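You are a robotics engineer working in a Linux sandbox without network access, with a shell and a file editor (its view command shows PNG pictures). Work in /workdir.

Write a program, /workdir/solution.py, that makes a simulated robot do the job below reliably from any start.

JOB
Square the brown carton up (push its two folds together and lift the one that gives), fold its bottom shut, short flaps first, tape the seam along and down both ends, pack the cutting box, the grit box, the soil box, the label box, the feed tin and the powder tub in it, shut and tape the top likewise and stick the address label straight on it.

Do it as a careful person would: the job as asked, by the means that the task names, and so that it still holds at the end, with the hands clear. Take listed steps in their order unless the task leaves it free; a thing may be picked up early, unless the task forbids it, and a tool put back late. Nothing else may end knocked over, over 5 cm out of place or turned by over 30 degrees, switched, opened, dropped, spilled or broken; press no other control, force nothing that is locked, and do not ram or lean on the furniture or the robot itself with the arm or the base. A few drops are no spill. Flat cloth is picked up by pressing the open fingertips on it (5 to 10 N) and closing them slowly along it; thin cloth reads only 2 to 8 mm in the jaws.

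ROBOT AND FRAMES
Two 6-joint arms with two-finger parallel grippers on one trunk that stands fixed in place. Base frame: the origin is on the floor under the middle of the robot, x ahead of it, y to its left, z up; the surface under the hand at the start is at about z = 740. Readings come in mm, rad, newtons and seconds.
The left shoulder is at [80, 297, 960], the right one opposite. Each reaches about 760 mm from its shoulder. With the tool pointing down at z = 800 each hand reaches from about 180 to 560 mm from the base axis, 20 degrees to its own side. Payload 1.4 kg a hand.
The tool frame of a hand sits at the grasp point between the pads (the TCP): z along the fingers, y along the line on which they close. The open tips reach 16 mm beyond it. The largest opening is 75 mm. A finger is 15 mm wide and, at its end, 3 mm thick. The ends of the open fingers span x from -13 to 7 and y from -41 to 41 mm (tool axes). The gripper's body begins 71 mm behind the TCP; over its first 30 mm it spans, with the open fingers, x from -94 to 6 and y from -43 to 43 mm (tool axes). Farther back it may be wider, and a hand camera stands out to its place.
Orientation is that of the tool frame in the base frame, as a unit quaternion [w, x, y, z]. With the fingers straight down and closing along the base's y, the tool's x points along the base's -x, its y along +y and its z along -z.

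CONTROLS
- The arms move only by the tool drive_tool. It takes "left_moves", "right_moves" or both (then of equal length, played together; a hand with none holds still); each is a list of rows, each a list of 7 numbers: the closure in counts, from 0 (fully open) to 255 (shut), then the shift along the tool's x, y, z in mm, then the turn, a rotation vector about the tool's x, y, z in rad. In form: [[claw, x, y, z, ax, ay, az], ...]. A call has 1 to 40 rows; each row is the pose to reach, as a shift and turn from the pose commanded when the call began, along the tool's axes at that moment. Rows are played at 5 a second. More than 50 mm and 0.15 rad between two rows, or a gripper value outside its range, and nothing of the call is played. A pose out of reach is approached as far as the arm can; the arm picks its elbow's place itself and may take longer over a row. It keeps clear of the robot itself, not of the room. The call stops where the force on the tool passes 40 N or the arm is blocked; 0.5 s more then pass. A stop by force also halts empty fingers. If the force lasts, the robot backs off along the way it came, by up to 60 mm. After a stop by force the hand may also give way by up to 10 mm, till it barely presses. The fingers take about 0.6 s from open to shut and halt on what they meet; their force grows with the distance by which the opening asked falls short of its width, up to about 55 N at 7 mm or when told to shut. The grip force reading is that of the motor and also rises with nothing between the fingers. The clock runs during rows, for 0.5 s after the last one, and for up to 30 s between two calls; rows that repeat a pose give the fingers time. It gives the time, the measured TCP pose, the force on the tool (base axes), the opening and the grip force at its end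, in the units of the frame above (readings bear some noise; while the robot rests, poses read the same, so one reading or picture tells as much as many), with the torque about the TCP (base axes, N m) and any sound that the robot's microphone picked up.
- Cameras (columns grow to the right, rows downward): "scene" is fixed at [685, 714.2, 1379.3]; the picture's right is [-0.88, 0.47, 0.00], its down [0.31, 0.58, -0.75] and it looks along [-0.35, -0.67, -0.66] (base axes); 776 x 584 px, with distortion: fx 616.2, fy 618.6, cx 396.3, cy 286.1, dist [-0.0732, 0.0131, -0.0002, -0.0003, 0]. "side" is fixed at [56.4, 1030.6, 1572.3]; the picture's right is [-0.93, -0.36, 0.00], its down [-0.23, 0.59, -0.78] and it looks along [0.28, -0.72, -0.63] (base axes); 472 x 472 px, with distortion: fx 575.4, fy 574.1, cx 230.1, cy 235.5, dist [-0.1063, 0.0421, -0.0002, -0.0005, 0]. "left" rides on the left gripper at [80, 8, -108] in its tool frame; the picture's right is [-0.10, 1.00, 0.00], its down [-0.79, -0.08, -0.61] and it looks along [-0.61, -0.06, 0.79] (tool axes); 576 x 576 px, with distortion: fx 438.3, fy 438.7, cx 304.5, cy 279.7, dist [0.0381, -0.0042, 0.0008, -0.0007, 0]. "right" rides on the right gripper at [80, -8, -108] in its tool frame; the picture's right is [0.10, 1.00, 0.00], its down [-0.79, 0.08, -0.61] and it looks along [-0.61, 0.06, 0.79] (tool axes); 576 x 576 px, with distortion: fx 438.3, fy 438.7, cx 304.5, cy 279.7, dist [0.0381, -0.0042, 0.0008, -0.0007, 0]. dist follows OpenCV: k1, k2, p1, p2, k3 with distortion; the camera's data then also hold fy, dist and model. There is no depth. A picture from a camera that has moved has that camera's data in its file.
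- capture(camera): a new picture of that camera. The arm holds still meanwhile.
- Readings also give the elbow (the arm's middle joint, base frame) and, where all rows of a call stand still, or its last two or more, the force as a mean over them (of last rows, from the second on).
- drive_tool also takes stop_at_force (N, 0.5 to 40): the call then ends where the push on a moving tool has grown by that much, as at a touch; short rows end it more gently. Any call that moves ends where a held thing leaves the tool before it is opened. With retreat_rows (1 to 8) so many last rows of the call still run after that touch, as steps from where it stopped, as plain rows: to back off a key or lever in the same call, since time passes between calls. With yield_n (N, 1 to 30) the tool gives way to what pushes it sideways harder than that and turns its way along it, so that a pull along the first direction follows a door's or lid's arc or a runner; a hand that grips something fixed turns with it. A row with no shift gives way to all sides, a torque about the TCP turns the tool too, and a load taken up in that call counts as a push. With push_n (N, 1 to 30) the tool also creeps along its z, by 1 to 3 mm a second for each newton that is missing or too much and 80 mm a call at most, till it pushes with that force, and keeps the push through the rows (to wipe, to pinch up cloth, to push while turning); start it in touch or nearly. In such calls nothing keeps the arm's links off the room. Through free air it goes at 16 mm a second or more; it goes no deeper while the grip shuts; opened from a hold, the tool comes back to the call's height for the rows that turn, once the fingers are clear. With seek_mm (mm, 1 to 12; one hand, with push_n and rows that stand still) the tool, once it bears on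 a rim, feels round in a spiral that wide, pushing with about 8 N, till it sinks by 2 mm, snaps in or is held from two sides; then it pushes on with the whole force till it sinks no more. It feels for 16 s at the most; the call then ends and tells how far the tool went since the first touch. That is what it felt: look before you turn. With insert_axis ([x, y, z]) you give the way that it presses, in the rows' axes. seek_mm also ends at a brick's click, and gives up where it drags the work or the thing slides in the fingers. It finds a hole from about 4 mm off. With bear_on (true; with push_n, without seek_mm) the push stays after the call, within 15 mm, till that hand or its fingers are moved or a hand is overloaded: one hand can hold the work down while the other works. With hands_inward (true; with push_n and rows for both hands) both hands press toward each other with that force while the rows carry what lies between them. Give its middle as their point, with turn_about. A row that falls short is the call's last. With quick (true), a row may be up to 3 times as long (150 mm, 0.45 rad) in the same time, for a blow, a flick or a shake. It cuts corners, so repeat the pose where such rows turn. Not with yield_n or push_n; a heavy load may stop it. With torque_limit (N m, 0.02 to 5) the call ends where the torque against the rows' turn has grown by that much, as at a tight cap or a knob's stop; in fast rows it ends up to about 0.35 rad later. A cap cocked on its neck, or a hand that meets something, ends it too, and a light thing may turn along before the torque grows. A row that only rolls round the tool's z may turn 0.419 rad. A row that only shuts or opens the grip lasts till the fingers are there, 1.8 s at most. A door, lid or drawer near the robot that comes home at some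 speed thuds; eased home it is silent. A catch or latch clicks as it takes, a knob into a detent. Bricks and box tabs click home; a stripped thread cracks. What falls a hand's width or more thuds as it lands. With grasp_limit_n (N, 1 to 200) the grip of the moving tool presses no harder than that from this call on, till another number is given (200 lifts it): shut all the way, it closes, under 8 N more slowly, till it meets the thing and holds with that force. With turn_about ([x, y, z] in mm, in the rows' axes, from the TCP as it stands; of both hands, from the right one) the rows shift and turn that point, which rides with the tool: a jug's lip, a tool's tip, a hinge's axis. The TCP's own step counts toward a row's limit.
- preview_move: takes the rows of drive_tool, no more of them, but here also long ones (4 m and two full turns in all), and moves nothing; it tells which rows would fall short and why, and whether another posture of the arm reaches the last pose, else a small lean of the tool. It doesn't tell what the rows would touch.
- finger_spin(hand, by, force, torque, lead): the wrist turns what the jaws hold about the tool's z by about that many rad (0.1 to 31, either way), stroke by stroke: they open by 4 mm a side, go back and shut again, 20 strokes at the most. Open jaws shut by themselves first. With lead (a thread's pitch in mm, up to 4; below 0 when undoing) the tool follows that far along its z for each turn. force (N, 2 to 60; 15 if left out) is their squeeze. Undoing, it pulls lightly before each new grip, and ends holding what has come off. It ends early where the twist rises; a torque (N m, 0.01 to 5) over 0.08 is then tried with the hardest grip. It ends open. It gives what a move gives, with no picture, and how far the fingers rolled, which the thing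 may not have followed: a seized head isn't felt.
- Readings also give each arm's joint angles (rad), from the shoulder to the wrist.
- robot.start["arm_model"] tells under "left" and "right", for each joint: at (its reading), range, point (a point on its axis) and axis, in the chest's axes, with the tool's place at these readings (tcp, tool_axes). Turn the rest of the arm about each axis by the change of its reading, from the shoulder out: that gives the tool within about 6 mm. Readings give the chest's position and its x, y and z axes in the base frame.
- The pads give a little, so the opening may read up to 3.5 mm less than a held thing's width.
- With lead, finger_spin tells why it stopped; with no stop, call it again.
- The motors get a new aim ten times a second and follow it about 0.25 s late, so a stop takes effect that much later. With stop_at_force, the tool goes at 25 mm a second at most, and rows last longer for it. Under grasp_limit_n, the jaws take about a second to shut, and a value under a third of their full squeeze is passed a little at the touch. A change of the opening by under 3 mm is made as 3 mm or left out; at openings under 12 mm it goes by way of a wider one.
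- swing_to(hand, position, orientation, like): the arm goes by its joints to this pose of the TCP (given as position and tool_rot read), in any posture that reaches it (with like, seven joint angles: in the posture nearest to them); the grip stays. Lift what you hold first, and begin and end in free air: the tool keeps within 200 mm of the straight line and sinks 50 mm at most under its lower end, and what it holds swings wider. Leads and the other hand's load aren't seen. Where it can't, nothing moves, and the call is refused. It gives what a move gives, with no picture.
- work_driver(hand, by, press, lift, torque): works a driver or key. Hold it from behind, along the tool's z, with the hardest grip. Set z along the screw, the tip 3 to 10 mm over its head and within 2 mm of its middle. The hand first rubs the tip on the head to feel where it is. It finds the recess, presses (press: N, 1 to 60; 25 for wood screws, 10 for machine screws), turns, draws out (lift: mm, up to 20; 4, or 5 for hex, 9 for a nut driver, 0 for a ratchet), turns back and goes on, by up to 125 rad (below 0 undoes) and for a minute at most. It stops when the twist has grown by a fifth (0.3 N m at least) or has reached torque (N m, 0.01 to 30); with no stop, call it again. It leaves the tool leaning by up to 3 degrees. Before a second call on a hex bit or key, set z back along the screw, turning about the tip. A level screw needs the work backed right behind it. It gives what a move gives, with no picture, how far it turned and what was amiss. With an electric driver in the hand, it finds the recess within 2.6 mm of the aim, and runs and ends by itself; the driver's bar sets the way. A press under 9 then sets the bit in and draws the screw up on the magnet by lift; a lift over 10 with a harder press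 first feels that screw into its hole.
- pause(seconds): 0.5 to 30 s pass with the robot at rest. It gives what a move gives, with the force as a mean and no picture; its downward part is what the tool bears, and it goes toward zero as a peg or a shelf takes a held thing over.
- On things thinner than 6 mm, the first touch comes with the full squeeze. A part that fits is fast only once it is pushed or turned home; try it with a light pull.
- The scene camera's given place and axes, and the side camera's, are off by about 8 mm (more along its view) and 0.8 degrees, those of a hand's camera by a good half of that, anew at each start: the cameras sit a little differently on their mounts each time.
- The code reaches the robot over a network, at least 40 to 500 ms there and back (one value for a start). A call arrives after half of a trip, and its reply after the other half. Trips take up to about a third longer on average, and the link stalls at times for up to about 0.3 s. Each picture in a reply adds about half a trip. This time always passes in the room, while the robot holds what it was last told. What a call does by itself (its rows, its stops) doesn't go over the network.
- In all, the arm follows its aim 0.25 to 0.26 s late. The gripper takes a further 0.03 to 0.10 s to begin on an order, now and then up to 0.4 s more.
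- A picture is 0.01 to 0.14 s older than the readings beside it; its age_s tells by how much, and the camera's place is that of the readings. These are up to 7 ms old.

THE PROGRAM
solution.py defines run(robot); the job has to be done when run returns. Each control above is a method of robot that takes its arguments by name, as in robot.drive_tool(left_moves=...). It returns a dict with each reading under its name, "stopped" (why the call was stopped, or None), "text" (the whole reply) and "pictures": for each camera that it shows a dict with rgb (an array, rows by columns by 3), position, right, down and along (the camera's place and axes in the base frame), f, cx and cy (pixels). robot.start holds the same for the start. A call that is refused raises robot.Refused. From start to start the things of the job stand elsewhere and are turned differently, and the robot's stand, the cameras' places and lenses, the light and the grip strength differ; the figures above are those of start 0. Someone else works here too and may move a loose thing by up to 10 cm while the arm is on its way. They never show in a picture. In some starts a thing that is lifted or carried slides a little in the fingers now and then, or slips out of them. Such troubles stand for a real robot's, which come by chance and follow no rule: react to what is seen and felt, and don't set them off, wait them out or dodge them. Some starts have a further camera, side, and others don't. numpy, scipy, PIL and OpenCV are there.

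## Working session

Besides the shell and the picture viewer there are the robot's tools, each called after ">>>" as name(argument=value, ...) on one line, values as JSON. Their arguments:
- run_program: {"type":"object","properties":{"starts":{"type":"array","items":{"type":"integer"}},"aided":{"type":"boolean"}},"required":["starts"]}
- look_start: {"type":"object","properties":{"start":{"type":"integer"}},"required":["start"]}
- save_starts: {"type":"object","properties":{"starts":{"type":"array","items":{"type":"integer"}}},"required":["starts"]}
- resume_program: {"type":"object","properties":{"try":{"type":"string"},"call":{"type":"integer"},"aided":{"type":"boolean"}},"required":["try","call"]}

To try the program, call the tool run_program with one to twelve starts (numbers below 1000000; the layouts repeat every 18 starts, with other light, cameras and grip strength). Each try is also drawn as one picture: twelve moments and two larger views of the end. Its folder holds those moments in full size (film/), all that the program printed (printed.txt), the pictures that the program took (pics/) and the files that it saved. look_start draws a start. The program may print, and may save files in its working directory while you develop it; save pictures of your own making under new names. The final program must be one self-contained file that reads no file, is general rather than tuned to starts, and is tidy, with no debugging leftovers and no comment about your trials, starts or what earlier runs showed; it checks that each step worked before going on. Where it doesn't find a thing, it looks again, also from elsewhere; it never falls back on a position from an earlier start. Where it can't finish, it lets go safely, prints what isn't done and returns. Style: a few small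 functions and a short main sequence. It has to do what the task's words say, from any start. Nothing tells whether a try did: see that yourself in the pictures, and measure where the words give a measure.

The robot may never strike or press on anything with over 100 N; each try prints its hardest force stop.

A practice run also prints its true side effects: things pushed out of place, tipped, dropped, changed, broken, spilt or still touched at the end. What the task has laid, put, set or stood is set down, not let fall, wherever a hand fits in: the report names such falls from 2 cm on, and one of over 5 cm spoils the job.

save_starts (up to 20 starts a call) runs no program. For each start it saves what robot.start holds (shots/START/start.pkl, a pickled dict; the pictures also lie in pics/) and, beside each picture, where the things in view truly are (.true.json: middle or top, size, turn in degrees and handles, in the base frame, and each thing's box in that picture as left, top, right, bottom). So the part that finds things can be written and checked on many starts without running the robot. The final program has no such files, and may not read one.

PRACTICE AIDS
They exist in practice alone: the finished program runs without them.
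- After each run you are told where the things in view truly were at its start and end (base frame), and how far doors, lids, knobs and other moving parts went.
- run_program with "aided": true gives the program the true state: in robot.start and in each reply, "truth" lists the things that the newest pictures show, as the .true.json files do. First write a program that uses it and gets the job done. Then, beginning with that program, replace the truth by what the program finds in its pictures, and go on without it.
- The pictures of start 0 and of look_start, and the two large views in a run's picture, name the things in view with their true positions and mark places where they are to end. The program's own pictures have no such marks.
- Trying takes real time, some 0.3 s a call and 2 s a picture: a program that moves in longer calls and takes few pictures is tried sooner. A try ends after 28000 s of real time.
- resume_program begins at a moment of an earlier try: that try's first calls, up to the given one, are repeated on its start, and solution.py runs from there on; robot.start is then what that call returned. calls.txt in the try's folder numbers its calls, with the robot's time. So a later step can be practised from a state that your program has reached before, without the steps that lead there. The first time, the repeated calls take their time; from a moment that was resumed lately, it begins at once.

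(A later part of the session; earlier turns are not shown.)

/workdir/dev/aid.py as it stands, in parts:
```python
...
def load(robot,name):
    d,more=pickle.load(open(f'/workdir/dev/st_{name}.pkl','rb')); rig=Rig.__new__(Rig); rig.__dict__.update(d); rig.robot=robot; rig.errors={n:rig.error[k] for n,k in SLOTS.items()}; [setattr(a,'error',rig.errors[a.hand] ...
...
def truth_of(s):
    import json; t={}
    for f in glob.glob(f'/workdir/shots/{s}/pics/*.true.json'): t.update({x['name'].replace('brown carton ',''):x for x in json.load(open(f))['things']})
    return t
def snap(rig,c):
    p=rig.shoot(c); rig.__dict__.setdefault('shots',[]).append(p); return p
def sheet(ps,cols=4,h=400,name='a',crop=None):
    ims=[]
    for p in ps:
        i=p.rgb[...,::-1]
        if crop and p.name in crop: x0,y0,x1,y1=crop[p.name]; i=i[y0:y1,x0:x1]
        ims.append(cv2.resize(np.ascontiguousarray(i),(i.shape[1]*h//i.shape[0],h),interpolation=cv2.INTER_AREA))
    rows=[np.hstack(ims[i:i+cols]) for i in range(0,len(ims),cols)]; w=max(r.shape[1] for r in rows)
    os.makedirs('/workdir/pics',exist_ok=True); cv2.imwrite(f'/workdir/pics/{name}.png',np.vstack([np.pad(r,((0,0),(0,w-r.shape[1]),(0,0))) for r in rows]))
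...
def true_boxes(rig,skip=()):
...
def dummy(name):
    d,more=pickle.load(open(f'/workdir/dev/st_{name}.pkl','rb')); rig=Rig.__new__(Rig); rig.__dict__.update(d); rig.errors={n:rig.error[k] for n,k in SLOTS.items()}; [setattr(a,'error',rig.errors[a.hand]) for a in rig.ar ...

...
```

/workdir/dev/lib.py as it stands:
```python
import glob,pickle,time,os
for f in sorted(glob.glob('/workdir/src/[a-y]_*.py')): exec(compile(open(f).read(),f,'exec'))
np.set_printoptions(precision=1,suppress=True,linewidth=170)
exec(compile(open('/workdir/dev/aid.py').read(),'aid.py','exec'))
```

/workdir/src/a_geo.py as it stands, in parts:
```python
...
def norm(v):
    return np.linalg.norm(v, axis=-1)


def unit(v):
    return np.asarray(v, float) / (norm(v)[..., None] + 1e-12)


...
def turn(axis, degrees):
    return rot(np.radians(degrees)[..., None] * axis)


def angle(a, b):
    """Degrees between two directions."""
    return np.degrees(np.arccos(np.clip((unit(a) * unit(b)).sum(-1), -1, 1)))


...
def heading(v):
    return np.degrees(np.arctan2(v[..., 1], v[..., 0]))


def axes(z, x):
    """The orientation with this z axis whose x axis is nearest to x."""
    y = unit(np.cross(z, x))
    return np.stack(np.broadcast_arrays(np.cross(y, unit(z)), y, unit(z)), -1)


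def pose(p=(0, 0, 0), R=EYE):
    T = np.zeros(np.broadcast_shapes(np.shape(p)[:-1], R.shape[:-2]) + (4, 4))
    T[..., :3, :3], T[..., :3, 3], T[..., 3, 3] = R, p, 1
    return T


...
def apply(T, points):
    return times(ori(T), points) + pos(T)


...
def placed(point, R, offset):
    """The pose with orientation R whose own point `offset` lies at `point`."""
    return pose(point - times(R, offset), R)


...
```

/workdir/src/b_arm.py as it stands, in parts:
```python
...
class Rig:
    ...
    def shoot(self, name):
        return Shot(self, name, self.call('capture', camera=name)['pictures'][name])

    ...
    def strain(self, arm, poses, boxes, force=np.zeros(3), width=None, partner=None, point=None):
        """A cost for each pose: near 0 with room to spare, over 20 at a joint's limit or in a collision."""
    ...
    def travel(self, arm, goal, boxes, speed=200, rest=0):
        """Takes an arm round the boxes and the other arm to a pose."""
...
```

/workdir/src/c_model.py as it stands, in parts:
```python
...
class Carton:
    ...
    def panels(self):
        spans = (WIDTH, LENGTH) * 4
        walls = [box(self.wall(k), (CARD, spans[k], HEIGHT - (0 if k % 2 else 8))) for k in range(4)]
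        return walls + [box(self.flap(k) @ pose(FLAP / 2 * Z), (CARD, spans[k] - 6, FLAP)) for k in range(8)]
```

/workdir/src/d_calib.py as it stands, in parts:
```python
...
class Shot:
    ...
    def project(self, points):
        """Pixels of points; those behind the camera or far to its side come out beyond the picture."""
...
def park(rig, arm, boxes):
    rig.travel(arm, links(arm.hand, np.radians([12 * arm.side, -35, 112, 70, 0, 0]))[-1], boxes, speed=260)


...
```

```bash
cd /workdir; cat src/h_shut.py src/i_tape.py src/j_pack.py
```

```text
# ---------------------------------------------------------------- folding an end shut

SHANK = A([(x, side * np.interp(d, (0, 16, 36, 51), (3, 6, 9, 15)), 16 - d) for d in range(0, 52, 4) for side in (-1, 1)
           for x in (6, np.interp(d, (0, 16, 36, 51), (-8, -17, -30, -48)))]) - TIP


def flap_stages(arm, carton, ks, k, plan, room, turns=ORIENTATIONS):
    """Stages for a fingertip on flap k while the flaps ks follow a plan of (bend, distance from the crease, force, offset)."""
    stages = []
    for bend, radius, force, offset in plan:
        now = carton.folded({j: bend for j in ks})
        F = now.flap(k)
        place = apply(F, (CARD / 2, offset * np.sign(F[1, 1]), radius))
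        out, _, up = np.moveaxis(ori(F).T @ turns @ SHANK.T, 1, 0)
        sunk = np.where(up < FLAP - radius + 4, -out, 0).max(1)
        frames = links(arm.hand, joints(arm.hand, placed(place, turns, TIP))[0])
        creep = 1000 * (torques(frames, place, F[:3, 0]) * torques(frames, place, F[:3, 2])) @ (1 / STIFFNESS + GIVE)
        liking = (np.maximum(0, sunk - 5) / 2) ** 2 + (angle(turns[:, :, 2], -F[:3, 0] - .5 * Z) / 60) ** 2 + (creep / 1.2) ** 2
        stages.append((place, -(force + .01) * F[:3, 0], room + now.panels(), liking))
    return stages


def close_in(rig, paths, stages):
    """Brings shut fingertips to the start of their paths, last from outside and above."""
    for arm, path in paths.items():
        arm.width, arm.point = 0, TIP
        rig.travel(arm, moved(path[0], 15 * Z - 18 * unit(stages[arm][1][1])), stages[arm][0][2])
    rig.move({arm: path[0] for arm, path in paths.items()}, speed=60)
    rig.settle(*paths, within=2.5, tries=2)


def press_along(rig, paths, stages, steps):
    """Takes the fingertips through these of their stages, pressing harder where one falls behind."""
    extra = dict.fromkeys(paths, 0)
    for i in steps:
        forces = {arm: stages[arm][i][1] + extra[arm] * unit(stages[arm][i][1]) for arm in paths}
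        rig.move(at_stage(paths, i), forces, speed=60); watch(rig, i, paths)  # DEV
        for arm in paths:
            lag = (apply(arm.aim, TIP) - apply(arm.T, TIP)) @ unit(forces[arm]) - 5
            extra[arm] = np.clip(extra[arm] + .2 * lag, 0, 9)


def seam_of(carton):
    """The level direction of the seam, toward the left."""
    return unit(carton.T[:3, 0] * (1, 1, 0)) * np.sign(carton.T[1, 0])


def upper_flaps(carton):
    """The numbers of the upper end's flaps: the short ones left and right, the long ones near and far."""
    end = 0 if carton.T[2, 2] > 0 else 4
    return ([end + k for k in ((0, 2) if carton.T[1, 0] > 0 else (2, 0))],
            [end + k for k in ((3, 1) if carton.T[0, 1] > 0 else (1, 3))])


def fold_short_flaps(rig, carton, room, bend):
    """Both hands press the short flaps in past flat and hold them there until the creases have set."""
    ks = upper_flaps(carton)[0]
    plan = [(carton.flaps[ks].min() - 12, 72, 0, 0), (0, 72, 2, 0), (20, 72, 4, 0), (45, 70, 4, 0), (70, 66, 5, 0), (95, 62, 5, 0)]
    plan = plan[:1] + [p for p in plan[1:] if p[0] > plan[0][0] + 10] + [((95 + bend) / 2, 58, 4, 0), (bend, 54, 3.5, 0)]
    stages = {arm: flap_stages(arm, carton, ks, k, plan, room) for arm, k in zip(rig.arms, ks)}
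    paths = {}
    for arm in rig.arms * 2:
        paths[arm] = fingertip_path(rig, arm, stages[arm], partner=paths.get(rig.other(arm)))
        print('  short', np.round(rig.worst, 1), dirs(paths[arm][[0, -1]]))  # DEV
    close_in(rig, paths, stages); snap(rig, 'scene'); brief(rig, 'at flaps')  # DEV
    press_along(rig, paths, stages, range(1, len(plan)))
    rig.wait(3); brief(rig, 'short held'); true_carton(rig, 'short held')  # DEV
    back = [i for i, p in enumerate(plan[:-1]) if p[0] > 50][::-1]
    rig.move({arm: paths[arm][back] for arm in rig.arms}, {arm: 0 * Z for arm in rig.arms}, speed=80)
    rig.move({arm: moved(arm.aim, 70 * Z) for arm in rig.arms})
    return carton.folded({k: bend - 50 for k in ks})


def bridge(carton):
    """The left hand laid along the far side of the seam, so that it holds both short flaps down."""
    seam = seam_of(carton)
    tip = pos(carton.T) - 74 * seam + 34 * np.cross(seam, Z) + (HEIGHT / 2 - 14) * Z
    return placed(tip, axes(-sin(51) * seam - cos(51) * Z, -Z), (6, 0, 16))


def long_flap_paths(rig, carton, room, bridged):
    """Stages and paths of the right hand on the near flap and of the left, with its jaws level and across the seam, on the far one."""
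    (left, right), ks = rig.arms, upper_flaps(carton)[1]
    plan = [(*p, 30) for p in ((-16, 72, 0), (0, 72, 2), (20, 72, 5), (45, 71, 6), (68, 68, 6), (90, 64, 7))]
    turns = level_jaws(times(turn(Z, A([45, 60, 75, 90, 105, 120, 135])), seam_of(carton)), np.arange(-50, 51, 10))
    stages = {left: flap_stages(left, carton, ks, ks[1], plan, room, turns), right: flap_stages(right, carton, ks, ks[0], plan, room)}
    paths = {left: fingertip_path(rig, left, stages[left], 3, None, turns)}
    beside = [bridge(carton)] * 4 + list(paths[left][4:]) if bridged else paths[left]
    paths[right] = fingertip_path(rig, right, stages[right], partner=beside); print('  long', round(rig.worst, 1), dirs(paths[right][[0, -1]]))  # DEV
    paths[left] = fingertip_path(rig, left, stages[left], 3, paths[right], turns); print('  long', round(rig.worst, 1), dirs(paths[left][[0, -1]]))  # DEV
    return stages, paths


def fold_long_flaps(rig, carton, room):
    """Both hands fold the long flaps; then the left spreads its fingers over the seam and holds them alone."""
    left, right = rig.arms
    bridged = carton.flaps[upper_flaps(carton)[0]].min() < 90
    left.width = right.width = 0
    stages, paths = long_flap_paths(rig, carton, room, bridged)
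    if bridged:
        over = bridge(carton)
        close_in(rig, {right: paths[right]}, stages)
        rig.travel(left, moved(over, 70 * Z), room + carton.panels())
        rig.settle(left, within=2, tries=2)
        rig.move({left: over}, {left: -3 * Z}, speed=50); brief(rig, 'bridge'); true_carton(rig, 'bridge')  # DEV
        press_along(rig, {right: paths[right]}, stages, (1, 2, 3))
        rig.move({left: moved(over, 110 * Z)}, {left: 0 * Z})
        close_in(rig, {left: paths[left]}, stages)
        press_along(rig, {left: paths[left]}, stages, (1, 2, 3))
    else:
        close_in(rig, paths, stages)
        press_along(rig, paths, stages, (1, 2, 3))
    press_along(rig, paths, stages, (4, 5)); true_carton(rig, 'long')  # DEV
    seam = seam_of(carton)
    across = np.cross(seam, Z) * np.sign((pos(left.aim) - pos(right.aim)) @ np.cross(seam, Z))
    rig.move({left: left.aim, right: [right.aim] + [moved(right.aim, -70 * seam)] * 2},
             {left: -10 * Z, right: [-5 * Z, -5 * Z - 3 * seam, -10 * Z]}, speed=60); brief(rig, 'aside'); true_carton(rig, 'aside')  # DEV
    closing = left.aim[:3, 1] * np.sign(left.aim[:3, 1] @ across)
    width = 48 / (closing @ across)
    over = moved(left.aim, -width / 2 * closing)
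    rig.move({left: [left.aim, over, over]}, {left: [-4 * Z, -4 * Z - 3 * across, -16 * Z]}, speed=40, widths={left: [0, width, width]}); brief(rig, 'over'); true_carton(rig, 'over')  # DEV
    rig.move({right: [right.aim, moved(right.aim, 30 * Z - 40 * right.aim[:3, 2])]}, {right: 0 * Z})
    return carton.folded({k: 90 for pair in upper_flaps(carton) for k in pair})


# ---------------------------------------------------------------- the tape gun
# Its frame lies in the roller: x from the handle toward the roller, y toward the roll and the blade, z along the roller.

ROLLER, GUN_WEIGHT = 12., 4.7
GUN_MIDDLE, GUN_BALANCE = A([-141.5, 50.5, 0]), A([-115., 48, 0])
GUN_BALLS = A([(0, 0, z, 13) for z in (-17, 17)] + [(-102 + 28 * cos(a), 58 + 28 * sin(a), 0, 33) for a in range(0, 360, 60)]
              + [(-35, 12, 0, 28), (-230, 33, 0, 18), (-255, 33, 0, 18), (-282, 33, 0, 18)])
TAPING_GRIP = pose((-187, 33, -2), turn(Y, -10) @ axes(-Z, X))
SHIFTING_GRIP = pose((-205, 33, -2), axes(-Z, -X))


def gun_box(gun):
    return box(gun @ pose(GUN_MIDDLE), (307, 125, 58))


def take_gun(rig, gun, grip, room):
    arm, at = rig.right, gun @ grip
    arm.width, arm.point = 60, np.zeros(3)
    rig.travel(arm, moved(at, -55 * at[:3, 2]), room + [gun_box(gun)])
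    rig.settle(arm, within=2, tries=2)
    rig.move({arm: at}, speed=70)
    rig.settle(arm, within=1.5, tries=2)
    rig.grip(arm, 0); brief(rig, 'gun gripped', arm)  # DEV
    arm.load = list(np.c_[apply(inv(grip), GUN_BALLS[:, :3]), GUN_BALLS[:, 3]])
    arm.weight, arm.centre = GUN_WEIGHT, apply(inv(grip), GUN_BALANCE)
    rig.move({arm: moved(at, 25 * Z)}, speed=60); brief(rig, 'gun lifted', arm)  # DEV


def leave_gun(rig, gun, grip, room):
    arm, at = rig.right, gun @ grip
    arm.point = np.zeros(3)
    rig.travel(arm, moved(at, 25 * Z), room, speed=130)
    rig.move({arm: moved(at, 3 * Z)}, speed=60)
    arm.weight, arm.load = 0, []
    rig.move({arm: moved(at, -Z)}, speed=30, rest=2); brief(rig, 'gun down', arm)  # DEV
    rig.grip(arm, 60)
    rig.move({arm: moved(at, -60 * at[:3, 2])})


def handy_place(rig, gun, room):
    """A place near the gun's own where it lies so that the hand can take it for taping."""
    options = A([placed(apply(gun, GUN_MIDDLE) + (x, y, 0), turn(Z, a) @ ori(gun), GUN_MIDDLE)
                 for x in range(-120, 41, 20) for y in range(-60, 41, 20) for a in range(20, 91, 5)])
    free = (clearance(apply(options[:, None], GUN_BALLS[:, :3]), room, table=False) - GUN_BALLS[:, 3]).min(1)
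    cost = (np.maximum(0, 25 - free) / 6) ** 2 + norm(apply(options, GUN_MIDDLE) - apply(gun, GUN_MIDDLE)) / 40 + apart(ori(options), ori(gun)) / 50
    for grip in (TAPING_GRIP, SHIFTING_GRIP):
        cost += rig.strain(rig.right, options @ grip, room, width=60, partner=False, point=np.zeros(3))
    print('  handy', cost.min().round(1), apply(options[cost.argmin()], GUN_MIDDLE) - apply(gun, GUN_MIDDLE), heading(options[cost.argmin(), :3, 0]).round())  # DEV
    return options[cost.argmin()]


def shift_gun(rig, gun, place, room):
    take_gun(rig, gun, SHIFTING_GRIP, room)
    leave_gun(rig, place, SHIFTING_GRIP, room)
    return place


END, TOP, PRESS = LENGTH / 2 + CARD + ROLLER, HEIGHT / 2 + CARD / 2, 6.


def roller_path(carton, plan):
    """Hand poses and forces for a plan of (roller's place along the seam, its height over the top, gun's slope, press along, press down)."""
    way, (run, rise, slope, along, down) = seam_of(carton), A(plan, float).T[..., None]
    places = pos(carton.T) + run * way + (TOP + ROLLER + rise) * Z
    return pose(places, axes(np.cross(Z, way), -cos(slope) * way - sin(slope) * Z)) @ TAPING_GRIP, along * way - down * Z


def tape_seam(rig, carton, room):
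    """Rolls tape up the right end, along the seam and down the left end, while the left hand steadies the carton."""
    left, right = rig.arms
    way, boxes = seam_of(carton), room + carton.panels()
    far, top = np.cross(way, Z), pos(carton.T) + TOP * Z

    def roll(*plan):
        path, forces = roller_path(carton, plan)
        for p, T, f in zip(plan, path, forces):
            rig.move({right: T}, {right: f}, speed=45); print(p, heard(rig), end=''); gun_state(rig, true_carton(rig, None, ['side'], keep=False), way)  # DEV

    right.point = apply(inv(TAPING_GRIP), (0, 0, 0))
    slope = min((36, 42, 48), key=lambda b: b / 10 + rig.strain(right, roller_path(carton, [(END, -57, b, 0, 0)])[0], room, partner=False)[0])
    rig.travel(right, roller_path(carton, [(-END - 20, -57, 84, 0, 0)])[0][0], boxes)
    rig.settle(right, within=2, tries=2)
    roll((-END - 2, -57, 84, 0, 0), (-END, -57, 84, PRESS, 0), (-END, -24, 84, PRESS, 0), (-END - 4, -24, 82, 0, 0),
         (-END - 3, 5, 80, 0, 0), (-END + 22, 4, 78, 0, 0), (-END + 22, 0, 78, 0, PRESS), (-40, 0, 65, 0, PRESS))
    snap(rig, 'left'); snap(rig, 'scene')  # DEV
    passing = roller_path(carton, [(-40, 0, 65, 0, 0), (30, 0, slope + 10, 0, 0), (80, 0, slope, 0, 0), (END, 4, slope, 0, 0), (END + 12, -57, slope, 0, 0)])[0]
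    stages = [(top + 45 * way + 52 * far, -15 * Z, boxes, pointing(-Z, 35))] * len(passing)
    aside = fingertip_path(rig, left, stages, 1000, passing)[0]; print('  steady', slope, rig.worst, dirs([aside]))  # DEV
    rig.move({left: [left.aim, moved(left.aim, 20 * Z)]}, {left: 0 * Z})
    left.width = 0
    rig.travel(left, moved(aside, 20 * Z), boxes)
    rig.move({left: [aside, aside]}, {left: [0 * Z, -16 * Z]}, speed=60); brief(rig, 'steady')  # DEV
    roll((30, 0, slope + 10, 0, PRESS), (80, 0, slope, 0, PRESS), (END - 22, 0, slope, 0, PRESS)); snap(rig, 'scene')  # DEV
    save(rig, 'edge', c=carton, room=room, slope=slope)  # DEV
    roll((END - 22, 4, slope, 0, 0), (END + 5, 5, slope, 0, 0), (END + 5, -26, slope, 0, 0), (END, -26, slope, -PRESS, 0),
         (END, -57, slope, -PRESS, 0), (END + 12, -57, slope, 0, 0)); snap(rig, 'scene')  # DEV
    rig.move({left: [left.aim, moved(left.aim, 30 * Z + 60 * far)]}, {left: 0 * Z})
    roll((END + 20, -40, 60, 0, 0), (END + 20, 60, 65, 0, 0))


# ---------------------------------------------------------------- packing

# Size, and place in the carton (away from the robot, along the seam).
GOODS = {'powder tub': ((43, 43, 40), (17, -93)), 'label box': ((90, 34, 24), (-4, 26)), 'feed tin': ((51, 51, 38), (54, -49)),
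         'soil box': ((90, 54, 40), (-52, -69)), 'cutting box': ((105, 44, 40), (-57, 34)), 'grit box': ((85, 52, 38), (53, 25))}
BEYOND = A([0, 0, 60.])


def spins(item):
    """The turns that leave an item as it is."""
    return pose(R=turn(Z, np.arange(0, 360, 20 if item.half[0] == item.half[1] else 180)))


def grips(item):
    """Hand poses in an item's frame, and how ill each suits."""
    length, width, height = item.half
    ways = A(list(itertools.product(np.r_[-56, -48, -42, -36, -30:31:10], np.unique(A([-1, -.5, 0, .5, 1]) * (length - 12) * (length > width)))))
    points = ways[:, 1:] * X + max(height - 12, 5) * Z
    return placed(points, turn(Y, ways[:, 0]) @ DOWN, (-1, 0, 7)), norm(ways / (50, 40)) ** 2


def reach_costs(rig, arm, poses, boxes, width):
    return rig.strain(arm, poses.reshape(-1, 4, 4), boxes, width=width, partner=False, point=BEYOND).reshape(poses.shape[:-2])


def open_for(item):
    return min(75, 2 * item.half[1] + 28)


def table_holds(rig, arm, item, frames, room, rolls=(0,)):
    """For an item at each of the frames and each grip: the best hand pose and its cost."""
    rolls = np.repeat(rolls, len(spins(item)))
    stances = np.resize(spins(item), (len(rolls), 4, 4)) @ placed(5 * Z, turn(X, rolls), 5 * Z)
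    poses = (frames[:, None] @ stances)[:, None] @ grips(item)[0][:, None]
    costs = np.maximum(*[reach_costs(rig, arm, moved(poses, lift * Z), room, open_for(item)) for lift in (0, 55)]) + (rolls / 8) ** 2
    return np.take_along_axis(poses, costs.argmin(2)[..., None, None, None], 2)[:, :, 0], costs.min(2)


def shaft(carton):
    """Thick walls round the inside of the open carton."""
    return [box(carton.wall(k) @ pose((15 - CARD / 2, 0, np.sign(carton.T[2, 2]) * FLAP / 2)), (30, (WIDTH, LENGTH)[k % 2], HEIGHT + FLAP))
            for k in range(4)]


def packing_paths(rig, arm, item, carton, boxes):
    """For each grip the best way down between the flaps to the item's place, and its cost."""
    (across, along), (_, width, height), frame = GOODS[item.name][1], item.half, level_frame(carton)
    side, rolls, (holds, dislike) = np.sign(across), A([0, 9, 18]), grips(item)
    edge = (across - side * width, along, TABLE + 9)
    rests = frame @ placed(A(edge), turn(Y, -side * rolls), (-side * width, 0, -height)) @ pose(R=turn(Z, 90))
    finals = (rests[:, None] @ spins(item)).reshape(-1, 4, 4) @ holds[:, None]
    sides, ends = boxes + shaft(carton)[1::2], shaft(carton)[::2]
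    costs = sum(reach_costs(rig, arm, finals, near, 2 * width + 8) for near in (sides, ends)) + np.repeat(rolls / 18, len(spins(item)))
    picks = np.argsort(costs, axis=1)[:, :2]
    finals, costs = np.take_along_axis(finals, picks[..., None, None], 1), np.take_along_axis(costs, picks, 1)
    lifts, shifts, leans = A([(220, 1, 1), (145, 1, .6), (85, 1, .2), (46, 0, 0), (0, 0, 0)]).T[..., None]
    outward = np.cross(unit(pos(frame) - (60, 300 * arm.side, 0)), Z)
    paths = A([pose(pos(finals)[:, :, None] + lifts * Z + shifts * times(ori(frame), (-.4 * across, shift, 0)),
                    rot(np.radians(lean * leans) * outward) @ ori(finals)[:, :, None]) for shift in (-20, 0, 20) for lean in (0, 25)])
    paths = np.moveaxis(paths, 0, 1).reshape(len(holds), -1, 5, 4, 4)
    costs = np.tile(costs, 6) + reach_costs(rig, arm, paths[:, :, :3], sides + ends, 2 * width + 8).max(2) + np.repeat([0, .3] * 3, 2)
    return paths[np.arange(len(holds)), costs.argmin(1)], costs.min(1) + dislike


def plan_transfer(rig, item, carton, room):
    """An arm, its pose at the item and its path into the carton, or else to a place from where the item can be packed."""
    boxes, options, inward = room + carton.panels(), [], {}
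    takes = {arm: table_holds(rig, arm, item, item.T[None], boxes, (0, -9, 9, -17, 17)) for arm in rig.arms}
    for arm, (poses, costs) in takes.items():
        paths, inward[arm] = packing_paths(rig, arm, item, carton, room)
        k = (costs[0] + inward[arm]).argmin()
        options.append(Record(cost=costs[0, k] + inward[arm][k], arm=arm, at=poses[0, k], path=paths[k], packs=True, k=k))
    if min(o.cost for o in options) > 13:
        spots = A(list(itertools.product(range(230, 531, 50), range(-100, 351, 50), (0,) if len(spins(item)) > 2 else (0, 45, 90, 135))), float)
        frames = pose(spots * (1, 1, 0) + (TABLE + item.half[2]) * Z, turn(Z, spots[:, 2]))
        frames = frames[clearance(pos(frames), boxes, table=False) > item.half[0] + 25]
        frames = frames[np.argsort(norm(pos(frames) - pos(carton.T)))[:400 // len(spins(item)) // 3]]
        puts = {arm: table_holds(rig, arm, item, frames, boxes) for arm in rig.arms}
        onward = np.min([(puts[arm][1] + inward[arm]).min(1) for arm in rig.arms], axis=0)
        for arm, (poses, costs) in takes.items():
            total = costs + puts[arm][1] + onward[:, None] + grips(item)[1] + 6
            i, k = np.unravel_index(total.argmin(), total.shape)
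            path = moved(puts[arm][0][i, k], A([[55], [1]]) * Z)
            options.append(Record(cost=total[i, k], arm=arm, at=poses[0, k], path=path, packs=False, k=k))
    return min(options, key=lambda o: o.cost)


def packed_box(item, carton):
    across, along = GOODS[item.name][1]
    return box(level_frame(carton) @ pose((across, along, TABLE + 8 + item.half[2]), turn(Z, 90)), 2 * item.half - 8)


def easiest(rig, items, boxes):
    """The item that is easiest to take, with a liking for the order of GOODS."""
    def cost(item):
        others = boxes + [other for other in items if other is not item]
        return min((table_holds(rig, arm, item, item.T[None], others, (0, -17, 17))[1][0] + grips(item)[1]).min()
                   for arm in rig.arms) + 2 * list(GOODS).index(item.name)
    return min(items, key=cost)


def ease_down(rig, arm, goal):
    """Lowers what is held; if it lands on a neighbour, feels round for the gap."""
    rig.move({arm: moved(goal, 12 * Z)}, speed=40, rest=1)
    for bearing in range(0, 720, 80):
        height = arm.T[2, 3] - goal[2, 3]
        if height < 19:
            break
        print('   feel', round(height), bearing)  # DEV
        rig.move({arm: moved(goal, (height - 12) * Z + times(turn(Z, bearing), (8 + bearing / 60) * X))}, speed=40, rest=1)
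    rig.move({arm: moved(arm.aim, (max(goal[2, 3], arm.T[2, 3] - 19) - arm.aim[2, 3]) * Z)}, speed=40, rest=1)


def transfer(rig, item, plan, boxes):
    """Takes an item and sets it down at the end of the plan's path."""
    arm, (length, width, height) = plan.arm, item.half
    arm.width, arm.point = open_for(item), np.zeros(3)
    rig.travel(arm, moved(plan.at, 55 * Z), boxes + [item])
    rig.move({arm: moved(plan.at, 28 * Z)}, speed=80)
    rig.settle(arm, within=1.5, tries=2)
    rig.move({arm: plan.at}, speed=50)
    rig.grip(arm, 0, grasp_limit_n=9); brief(rig, 'gripped', arm)  # DEV
    arm.load = [(*apply(inv(plan.at) @ item.T, x * (length - width) * X), np.hypot(width, height)) for x in (-1, 0, 1)]
    rig.move({arm: moved(plan.at, 55 * Z)}, speed=100)
    rig.travel(arm, plan.path[0], boxes, speed=170)
    rig.move({arm: plan.path[:-2]}, speed=90) if plan.packs else None
    rig.move({arm: plan.path[-2]}, speed=60)
    rig.settle(arm, within=2, tries=2); brief(rig, 'above', arm)  # DEV
    ease_down(rig, arm, plan.path[-1]); brief(rig, 'down', arm); snap(rig, 'scene')  # DEV
    arm.load = []
    rig.grip(arm, 2 * width + 8, grasp_limit_n=200)
    rig.move({arm: plan.path[-2::-1]}, speed=90)
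```

View /workdir/pics/a.png

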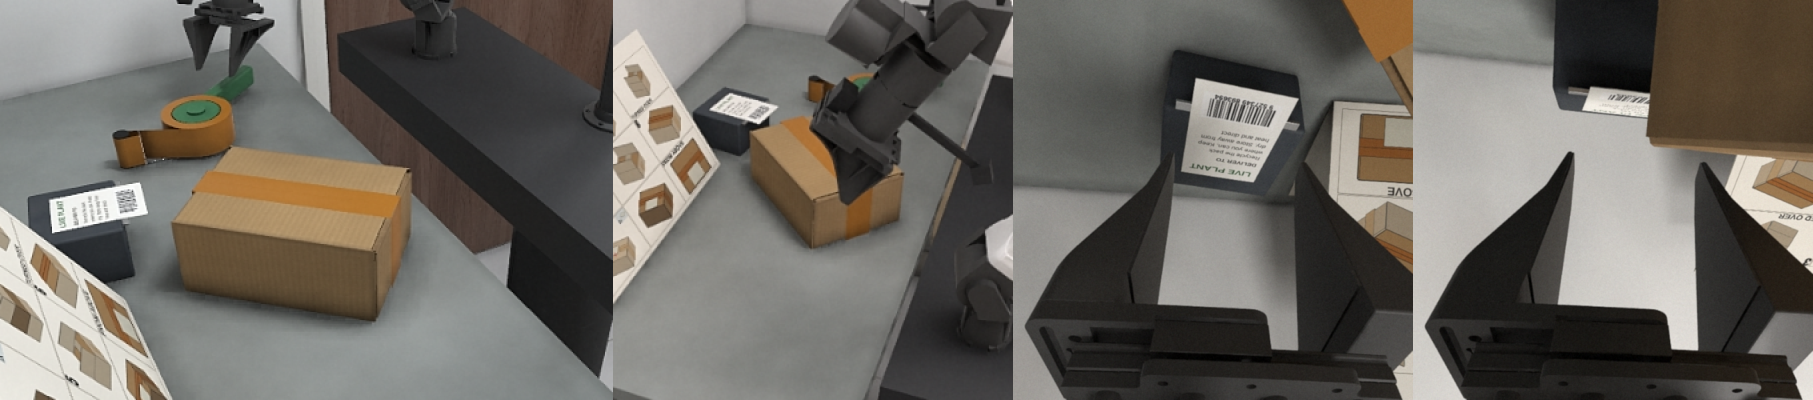

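```bash
cd /workdir; ls; ls pics; ls start0/pics; cat shots/0/pics/*scene*.true.json | python3 -c "
import json,sys
d=json.load(sys.stdin)
print({k:v for k,v in d.items() if k!='things'})
for t in d['things']:
    if 'label' in t['name'] or 'leaf' in t['name']: print(t)
"; ls -d */ | head -30; ls tries 2>/dev/null | tail -5
```

```text
dev
pics
runs
shots
solution.py
src
start0
tab.py
a.png
b.png
m0.png
m1.png
m2.png
000_left.json
000_left.png
000_right.json
000_right.png
000_scene.json
000_scene.png
000_side.json
000_side.png
{'time_s': 0.0}
{'name': 'label box', 'centre': [443.0, 209.0, 752.0], 'size': [90.0, 34.0, 24.0], 'yaw': 26.0, 'tilt': 0, 'foot_top_z': [740.0, 764.0], 'box': [343, 334, 401, 396]}
{'name': 'address label', 'centre': [611.0, -191.0, 815.0], 'size': [76.0, 114.0, 0.0], 'yaw': -98.0, 'tilt': 0, 'foot_top_z': [814.0, 816.0], 'box': [137, 197, 211, 235]}
dev/
pics/
runs/
shots/
src/
start0/
```

```bash
cd /workdir; cat > dev/t11.py <<'E'
from lib import *
best=[]
for f in glob.glob('/workdir/dev/sv_*.pkl'):
    shots,truth,err=pickle.load(open(f,'rb'))
    t=truth.get('leaflet'); 
    print(f,len(shots),t and t['centre'],t and t.get('yaw'), truth.get('address label',{}).get('centre'))
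    if t is None: continue
    for s in shots:
        p=s.project(A(t['centre'],float)); d=norm(pos(s.T)-t['centre'])
        if s.name in HANDS and 100<p[0]<480 and 50<p[1]<330: best.append((d,f,s))
best.sort(key=lambda b:b[0]); print([(round(b[0]),b[1][-8:]) for b in best])
sheet([b[2] for b in best[:3]],cols=3,h=576)
E
cd dev; python3 t11.py
```

```text
/workdir/dev/sv_2009.pkl 26 [762.0, 98.0, 873.0] -90.0 [745.0, -257.0, 815.0]
/workdir/dev/sv_7086.pkl 26 [712.0, 126.0, 873.0] -89.0 [611.0, -191.0, 815.0]
/workdir/dev/sv_5470.pkl 26 [664.0, 20.0, 873.0] -90.0 [550.0, -310.0, 815.0]
/workdir/dev/sv_6606.pkl 26 [718.0, 98.0, 873.0] -88.0 [650.0, -217.0, 815.0]
/workdir/dev/sv_6201.pkl 26 [664.0, 120.0, 873.0] -90.0 [550.0, -210.0, 815.0]
/workdir/dev/sv_1839.pkl 26 [714.0, 120.0, 873.0] -90.0 [698.0, -201.0, 815.0]
/workdir/dev/sv_6850.pkl 26 [712.0, 126.0, 873.0] -89.0 [611.0, -191.0, 815.0]
/workdir/dev/sv_6170.pkl 26 None None [814.0, -263.0, 815.0]
[(405, '6201.pkl')]
```

View /workdir/pics/a.png

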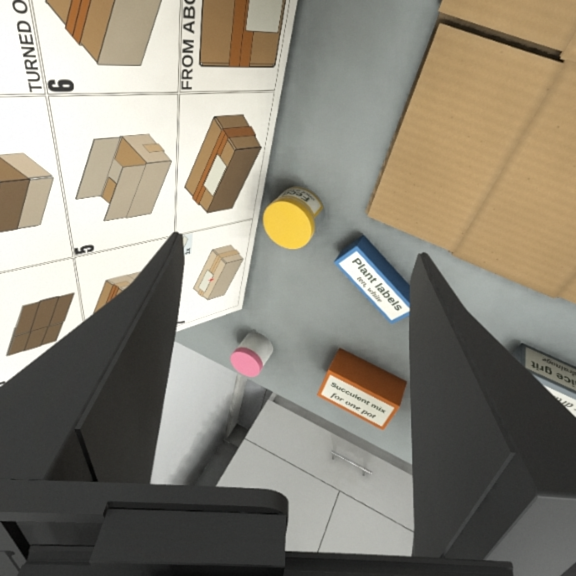

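```bash
cd /workdir; cat > dev/exp.py <<'E'
from lib import *
REPLAY=False
def looking(rig,arm,target,dist,way,boxes):
    seat=arm.seat
    turns=axes(way,X+.01*Y+.02*Z)@turn(Z,np.arange(0,360,15))
    T=pose(target-dist*unit(way),turns)@inv(seat)
    c=rig.strain(arm,T,boxes,point=BEYOND); print('look',c.min())
    return T[c.argmin()]
def run(robot):
    rig,m=load(robot,'tolabel'); rig.shots=[]; rig.hush=True; c=m.c; room=m.room; boxes=room+c.panels()
    for a in rig.arms: a.seat=rig.shoot(a.hand).seat
    print(rig.truth['address label'], rig.truth['label feeder'], rig.truth['leaflet'])
    rig.travel(rig.left,looking(rig,rig.left,A([690,90,800.]),270,A([1,-.2,-.9]),boxes),boxes); snap(rig,'left')
    park(rig,rig.left,boxes)
    for way in ([.3,1,-.5],[.8,.7,-.35]):
        rig.travel(rig.right,looking(rig,rig.right,A([580,-190,810.]),210,A(way),boxes),boxes); snap(rig,'right')
    sheet(rig.shots,cols=3,h=576)
E
rm -f dev/log* pics/a.png
```

```text
(no output)
```

>>> resume_program(try="083_start0", call=499, aided=true)

```text
start 0: the program ran to its end; ended at 706 s after 9 calls; force stops 0; side effects: none; picture: runs/084_start0/film.png
truly, at the start (base frame, mm): brown carton middle [429.0, 21.0, 742.0], turned -90.0 degrees; cutting box middle [272.0, 385.0, 760.0], turned 95.0 degrees; brown carton inside top [384.0, 21.0, 828.0], turned -90.0 degrees; grit box middle [316.0, 240.0, 759.0], turned 174.0 degrees; soil box middle [412.0, 363.0, 760.0], turned -18.0 degrees; label box middle [443.0, 209.0, 752.0], turned 26.0 degrees; feed tin middle [526.0, 367.0, 759.0], turned 14.0 degrees; powder tub middle [561.0, 184.0, 760.0], turned 93.0 degrees; address label middle [611.0, -191.0, 815.0], turned -98.0 degrees; brown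 carton front bottom flap middle [335.0, 22.0, 742.0], turned to 0.0 degrees (shut 90.0, open 0.0); brown carton left bottom flap middle [339.0, 57.0, 749.0], turned to 0.0 degrees (shut 90.0, open 0.0); brown carton back bottom flap middle [334.0, -148.0, 752.0], turned to 0.0 degrees (shut 90.0, open 0.0); brown carton left wall middle [429.0, 56.0, 749.0], turned to 2.0 degrees (shut 90.0, open 0.0); brown carton back wall middle [428.0, -149.0, 752.0], turned to 178.0 degrees (shut 90.0, open 0.0); brown carton left top flap middle [519.0, 56.0, 749.0], turned to 0.0 degrees (shut 90.0, open 0.0); brown carton front top flap middle [523.0, 21.0, 742.0], turned to 0.0 degrees (shut 90.0, open 0.0)
truly, at the end (base frame, mm): brown carton middle [457.0, 9.0, 792.0], turned -42.0 degrees; address label middle [611.0, -191.0, 815.0], turned -98.0 degrees; brown carton right wall middle [489.0, -137.0, 792.0], turned to 90.2 degrees (shut 90.0, open 0.0); label feeder middle [637.0, -194.0, 777.0], turned -98.0 degrees; brown carton right top flap middle [457.0, -108.0, 839.0], turned to 90.0 degrees (shut 90.0, open 0.0); brown carton back top flap middle [369.0, -87.0, 843.0], turned to 90.2 degrees (shut 90.0, open 0.0); green tape gun middle [392.0, -447.0, 769.0], turned 18.0 degrees; brown carton front top flap middle [428.0, -23.0, 843.0], turned to 90.3 degrees (shut 90.0, open 0.0); brown carton left top flap middle [340.0, -3.0, 839.0], turned to 90.0 degrees (shut 90.0, open 0.0); brown carton left wall middle [308.0, 27.0, 792.0], turned to 90.2 degrees (shut 90.0, open 0.0); leaflet middle [712.0, 126.0, 873.0], turned -89.0 degrees
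truly, parts that move: brown carton front bottom flap turns from 90 (shut) to 0 (open) degrees: 0 at the start, 0 to 0 on the way, 0 at the end; brown carton left bottom flap turns from 90 (shut) to 0 (open) degrees: 0 at the start, 0 to 0 on the way, 0 at the end; brown carton back bottom flap turns from 90 (shut) to 0 (open) degrees: 0 at the start, 0 to 0 on the way, 0 at the end; brown carton left wall turns from 90 (shut) to 0 (open) degrees: 2 at the start, 2 to 90.2 on the way, 90.2 at the end; brown carton back wall turns from 90 (shut) to 0 (open) degrees: 178 at the start, 89.8 to 178 on the way, 89.8 at the end; brown carton left top flap turns from 90 (shut) to 0 (open) degrees: 0 at the start, 0 to 90 on the way, 90 at the end; brown carton front top flap turns from 90 (shut) to 0 (open) degrees: 0 at the start, 0 to 90.3 on the way, 90.3 at the end; brown carton back top flap turns from 90 (shut) to 0 (open) degrees: 90.3 at the start, 90.2 to 90.3 on the way, 90.2 at the end
```

```bash
cd /workdir; cat dev/log*.txt
```

```text
tape 103731_0 replays 0
{'name': 'address label', 'centre': [611.0, -191.0, 815.0], 'size': [76.0, 114.0, 0.0], 'yaw': -98.0, 'tilt': 0, 'foot_top_z': [814.0, 816.0], 'n': 501} {'name': 'label feeder', 'centre': [637.0, -194.0, 777.0], 'size': [120.0, 118.0, 75.0], 'yaw': -98.0, 'tilt': 0, 'foot_top_z': [740.0, 815.0], 'n': 485} {'name': 'leaflet', 'centre': [712.0, 126.0, 873.0], 'size': [420.0, 193.0, 265.0], 'yaw': -89.0, 'tilt': 0, 'foot_top_z': [740.0, 1005.0], 'n': 476}
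look 0.0
look 0.04162065192575297
look 0.0
```

View /workdir/pics/a.png

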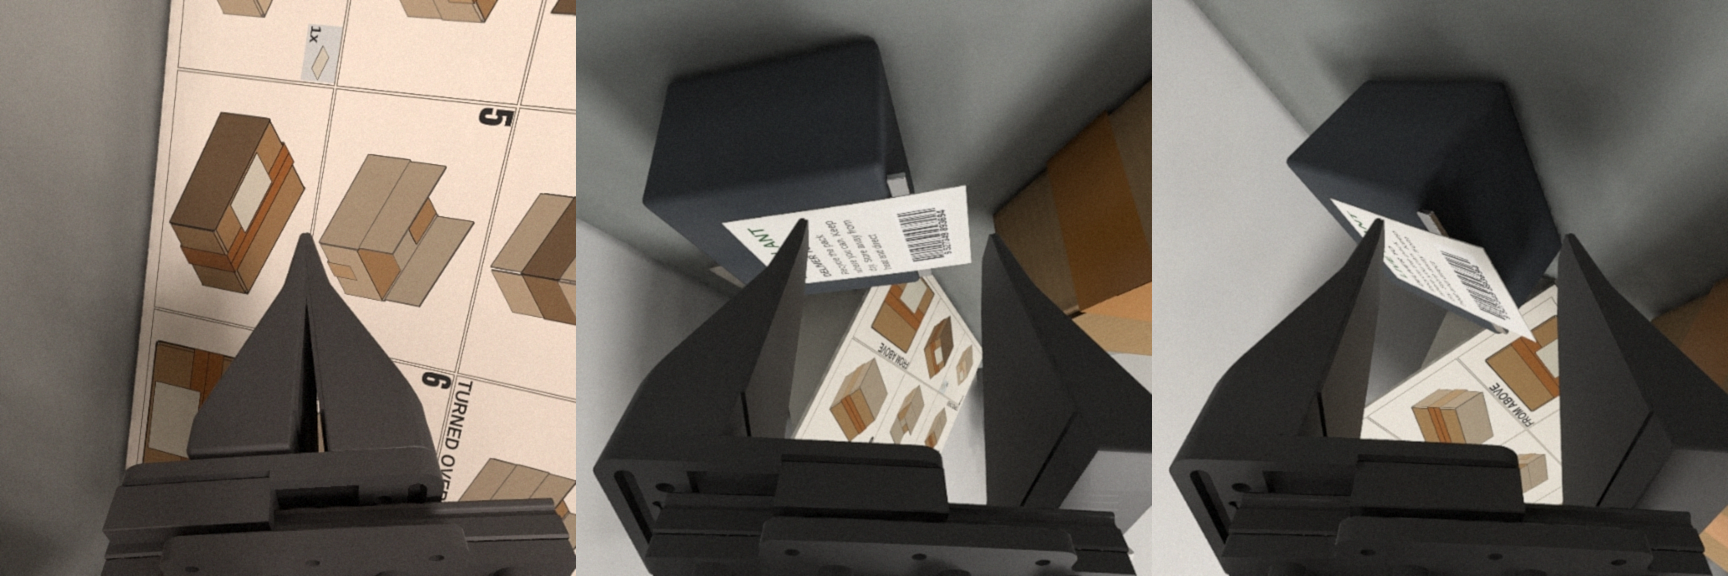

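```bash
cd /workdir; cat > dev/t11.py <<'E'
from lib import *
ims=[]
for f in sorted(glob.glob('/workdir/dev/sv_*.pkl')):
    shots,truth,err=pickle.load(open(f,'rb'))
    t=truth.get('leaflet')
    if t is None: continue
    B=pose(t['centre'],turn(Z,float(t['yaw']))@turn(X,-28.))
    u,v=np.meshgrid(np.arange(-60,240,.6),np.arange(0,-180,-.6))
    P=apply(B,np.stack([u,0*u,v],-1))
    for s in shots:
        p=s.project(apply(B,A([140,0,-100.]))); d=norm(pos(s.T)-t['centre'])
        face=angle(pos(s.T)-t['centre'],-B[:3,1])
        if s.name in HANDS and 40<p[0]<530 and 40<p[1]<230 and face<60:
            q=s.project(P).astype(np.float32); ims.append((d/cos(face),cv2.remap(s.rgb,q[...,0],q[...,1],cv2.INTER_CUBIC)[...,::-1]))
ims.sort(key=lambda i:i[0]); print(len(ims))
ims=[i[1] for i in ims[:6]]
while len(ims)%3: ims.append(0*ims[0])
cv2.imwrite('/workdir/pics/a.png',np.vstack([np.hstack(ims[i:i+3]) for i in range(0,len(ims),3)]))
E
cd dev; python3 t11.py
```

```text
20
```

View /workdir/pics/a.png

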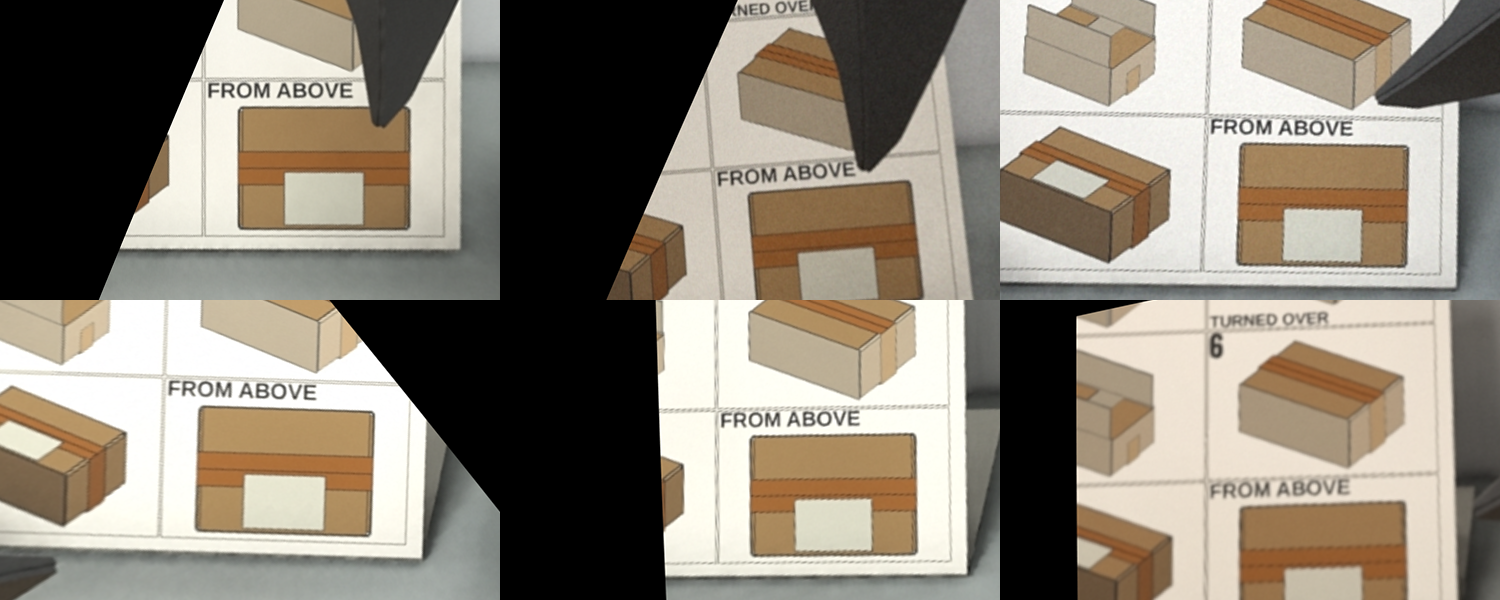

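```bash
cd /workdir; cat > src/k_label.py <<'E'


# ---------------------------------------------------------------- the address label
# Its frame lies in its middle: x from the end that juts out of the feeder along its length, z up.

LABEL, BITE = A([114., 76, 0]), 13.


def label_grip(side, pitch, slant=0):
    """The hand's pose in the label's frame, with one finger over and one under its free end."""
    return placed((BITE - LABEL[0] / 2) * X, turn(Z, slant) @ turn(Y, pitch) @ axes(X, side * Y), TIP)
E
cat >> dev/aid.py <<'E'

def looking(rig,arm,target,dist,way,boxes):
    turns=axes(way,X+.01*Y+.02*Z)@turn(Z,np.arange(0,360,15))
    T=pose(target-dist*unit(way),turns)@inv(arm.seat)
    c=rig.strain(arm,T,boxes,point=BEYOND); print('look',c.min())
    return T[c.argmin()]
def true_label(rig):
    t=rig.truth['address label']; return pose(t['centre'],turn(Z,float(t['yaw'])+90))
E
cat > dev/t11.py <<'E'
from lib import *
rig,m=dummy('tolabel'); c=m.c; room=m.room
r=rig.right
for i in range(18):
    t=truth_of(i)
    if 'address label' not in t: print(i,'none'); continue
    rig.truth=t; L=true_label(rig); bx=true_boxes(rig,tuple(GOODS)+tuple(k for k in t if 'flap' in k or 'wall' in k))
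    print(i,pos(L),heading(L[:3,0]).round(),'board',t.get('leaflet',{}).get('centre'),[[rig.strain(r,(L@label_grip(s,p))[None],bx,width=20,partner=False,point=TIP)[0].round().item() for p in (0,8,16,25)] for s in (1,-1)])
for h in (90,100,110,120):
  for cx,cy in ((380,0),(380,60),(430,0),(430,60)):
    F=pose((cx,cy,845),turn(Z,h))
    print(h,cx,cy,[[[rig.strain(r,(F@pose((0,o,0))@label_grip(s,p))[None],[box(F@pose(-52*Z),(247,177,104))],width=10,partner=False,point=TIP)[0].round().item() for p in (22,30)] for s in (1,-1)] for o in (43,-43)])
E
cd dev; python3 t11.py
```

```text
0 [ 611. -191.  815.] -8.0 board None [[77.0, 57.0, 0.0, 0.0], [61.0, 0.0, 0.0, 0.0]]
1 [ 698. -201.  815.] -10.0 board None [[1.0, 0.0, 0.0, 0.0], [1.0, 0.0, 0.0, 0.0]]
2 [ 550. -310.  815.] 0.0 board None [[120.0, 84.0, 58.0, 0.0], [121.0, 85.0, 58.0, 0.0]]
3 [ 650. -217.  815.] -22.0 board None [[59.0, 0.0, 0.0, 0.0], [0.0, 0.0, 0.0, 0.0]]
4 [ 814. -263.  815.] 7.0 board None [[2.0, 1.0, 0.0, 0.0], [2.0, 1.0, 0.0, 0.0]]
5 [ 745. -257.  815.] 10.0 board None [[2.0, 1.0, 0.0, 0.0], [2.0, 1.0, 0.0, 0.0]]
6 [ 550. -210.  815.] 0.0 board None [[119.0, 84.0, 57.0, 0.0], [99.0, 69.0, 0.0, 0.0]]
7 [ 625. -250.  815.] 3.0 board None [[75.0, 57.0, 0.0, 0.0], [72.0, 4.0, 0.0, 0.0]]
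8 [ 658. -227.  815.] -11.0 board None [[62.0, 0.0, 0.0, 0.0], [2.0, 0.0, 0.0, 0.0]]
9 [ 736. -245.  815.] -5.0 board None [[1.0, 0.0, 0.0, 0.0], [1.0, 0.0, 0.0, 0.0]]
10 [ 654. -393.  815.] 2.0 board None [[57.0, 0.0, 0.0, 0.0], [64.0, 1.0, 0.0, 0.0]]
11 [ 550. -260.  815.] 0.0 board None [[124.0, 87.0, 59.0, 0.0], [112.0, 78.0, 2.0, 0.0]]
12 [ 650. -260.  815.] 0.0 board None [[66.0, 1.0, 0.0, 0.0], [63.0, 1.0, 0.0, 0.0]]
13 [ 750. -360.  815.] 0.0 board None [[1.0, 0.0, 0.0, 0.0], [1.0, 0.0, 0.0, 0.0]]
14 [ 646. -308.  815.] 6.0 board None [[63.0, 1.0, 0.0, 0.0], [68.0, 2.0, 0.0, 0.0]]
15 [ 550. -310.  815.] 0.0 board None [[120.0, 84.0, 58.0, 0.0], [121.0, 85.0, 58.0, 0.0]]
16 [ 650. -260.  815.] 0.0 board None [[66.0, 1.0, 0.0, 0.0], [63.0, 1.0, 0.0, 0.0]]
17 [ 667. -128.  815.] 7.0 board None [[57.0, 1.0, 0.0, 0.0], [2.0, 1.0, 0.0, 0.0]]
90 380 0 [[[34.0, 7.0], [91.0, 104.0]], [[29.0, 5.0], [115.0, 130.0]]]
90 380 60 [[[33.0, 6.0], [64.0, 73.0]], [[28.0, 4.0], [78.0, 92.0]]]
90 430 0 [[[31.0, 6.0], [105.0, 120.0]], [[27.0, 4.0], [127.0, 142.0]]]
90 430 60 [[[30.0, 5.0], [72.0, 84.0]], [[26.0, 3.0], [87.0, 103.0]]]
100 380 0 [[[32.0, 6.0], [199.0, 196.0]], [[27.0, 4.0], [215.0, 213.0]]]
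100 380 60 [[[31.0, 6.0], [110.0, 125.0]], [[27.0, 4.0], [132.0, 147.0]]]
100 430 0 [[[29.0, 5.0], [228.0, 221.0]], [[26.0, 3.0], [237.0, 231.0]]]
100 430 60 [[[28.0, 5.0], [132.0, 146.0]], [[25.0, 3.0], [152.0, 165.0]]]
110 380 0 [[[31.0, 6.0], [171.0, 207.0]], [[26.0, 3.0], [186.0, 218.0]]]
110 380 60 [[[29.0, 5.0], [238.0, 229.0]], [[25.0, 3.0], [246.0, 238.0]]]
110 430 0 [[[28.0, 4.0], [154.0, 190.0]], [[87.0, 77.0], [170.0, 201.0]]]
110 430 60 [[[27.0, 4.0], [258.0, 261.0]], [[86.0, 84.0], [258.0, 264.0]]]
120 380 0 [[[57.0, 5.0], [93.0, 124.0]], [[94.0, 79.0], [109.0, 142.0]]]
120 380 60 [[[28.0, 4.0], [148.0, 184.0]], [[99.0, 88.0], [164.0, 196.0]]]
120 430 0 [[[111.0, 71.0], [87.0, 115.0]], [[193.0, 161.0], [111.0, 132.0]]]
120 430 60 [[[82.0, 71.0], [129.0, 163.0]], [[212.0, 186.0], [144.0, 177.0]]]
```

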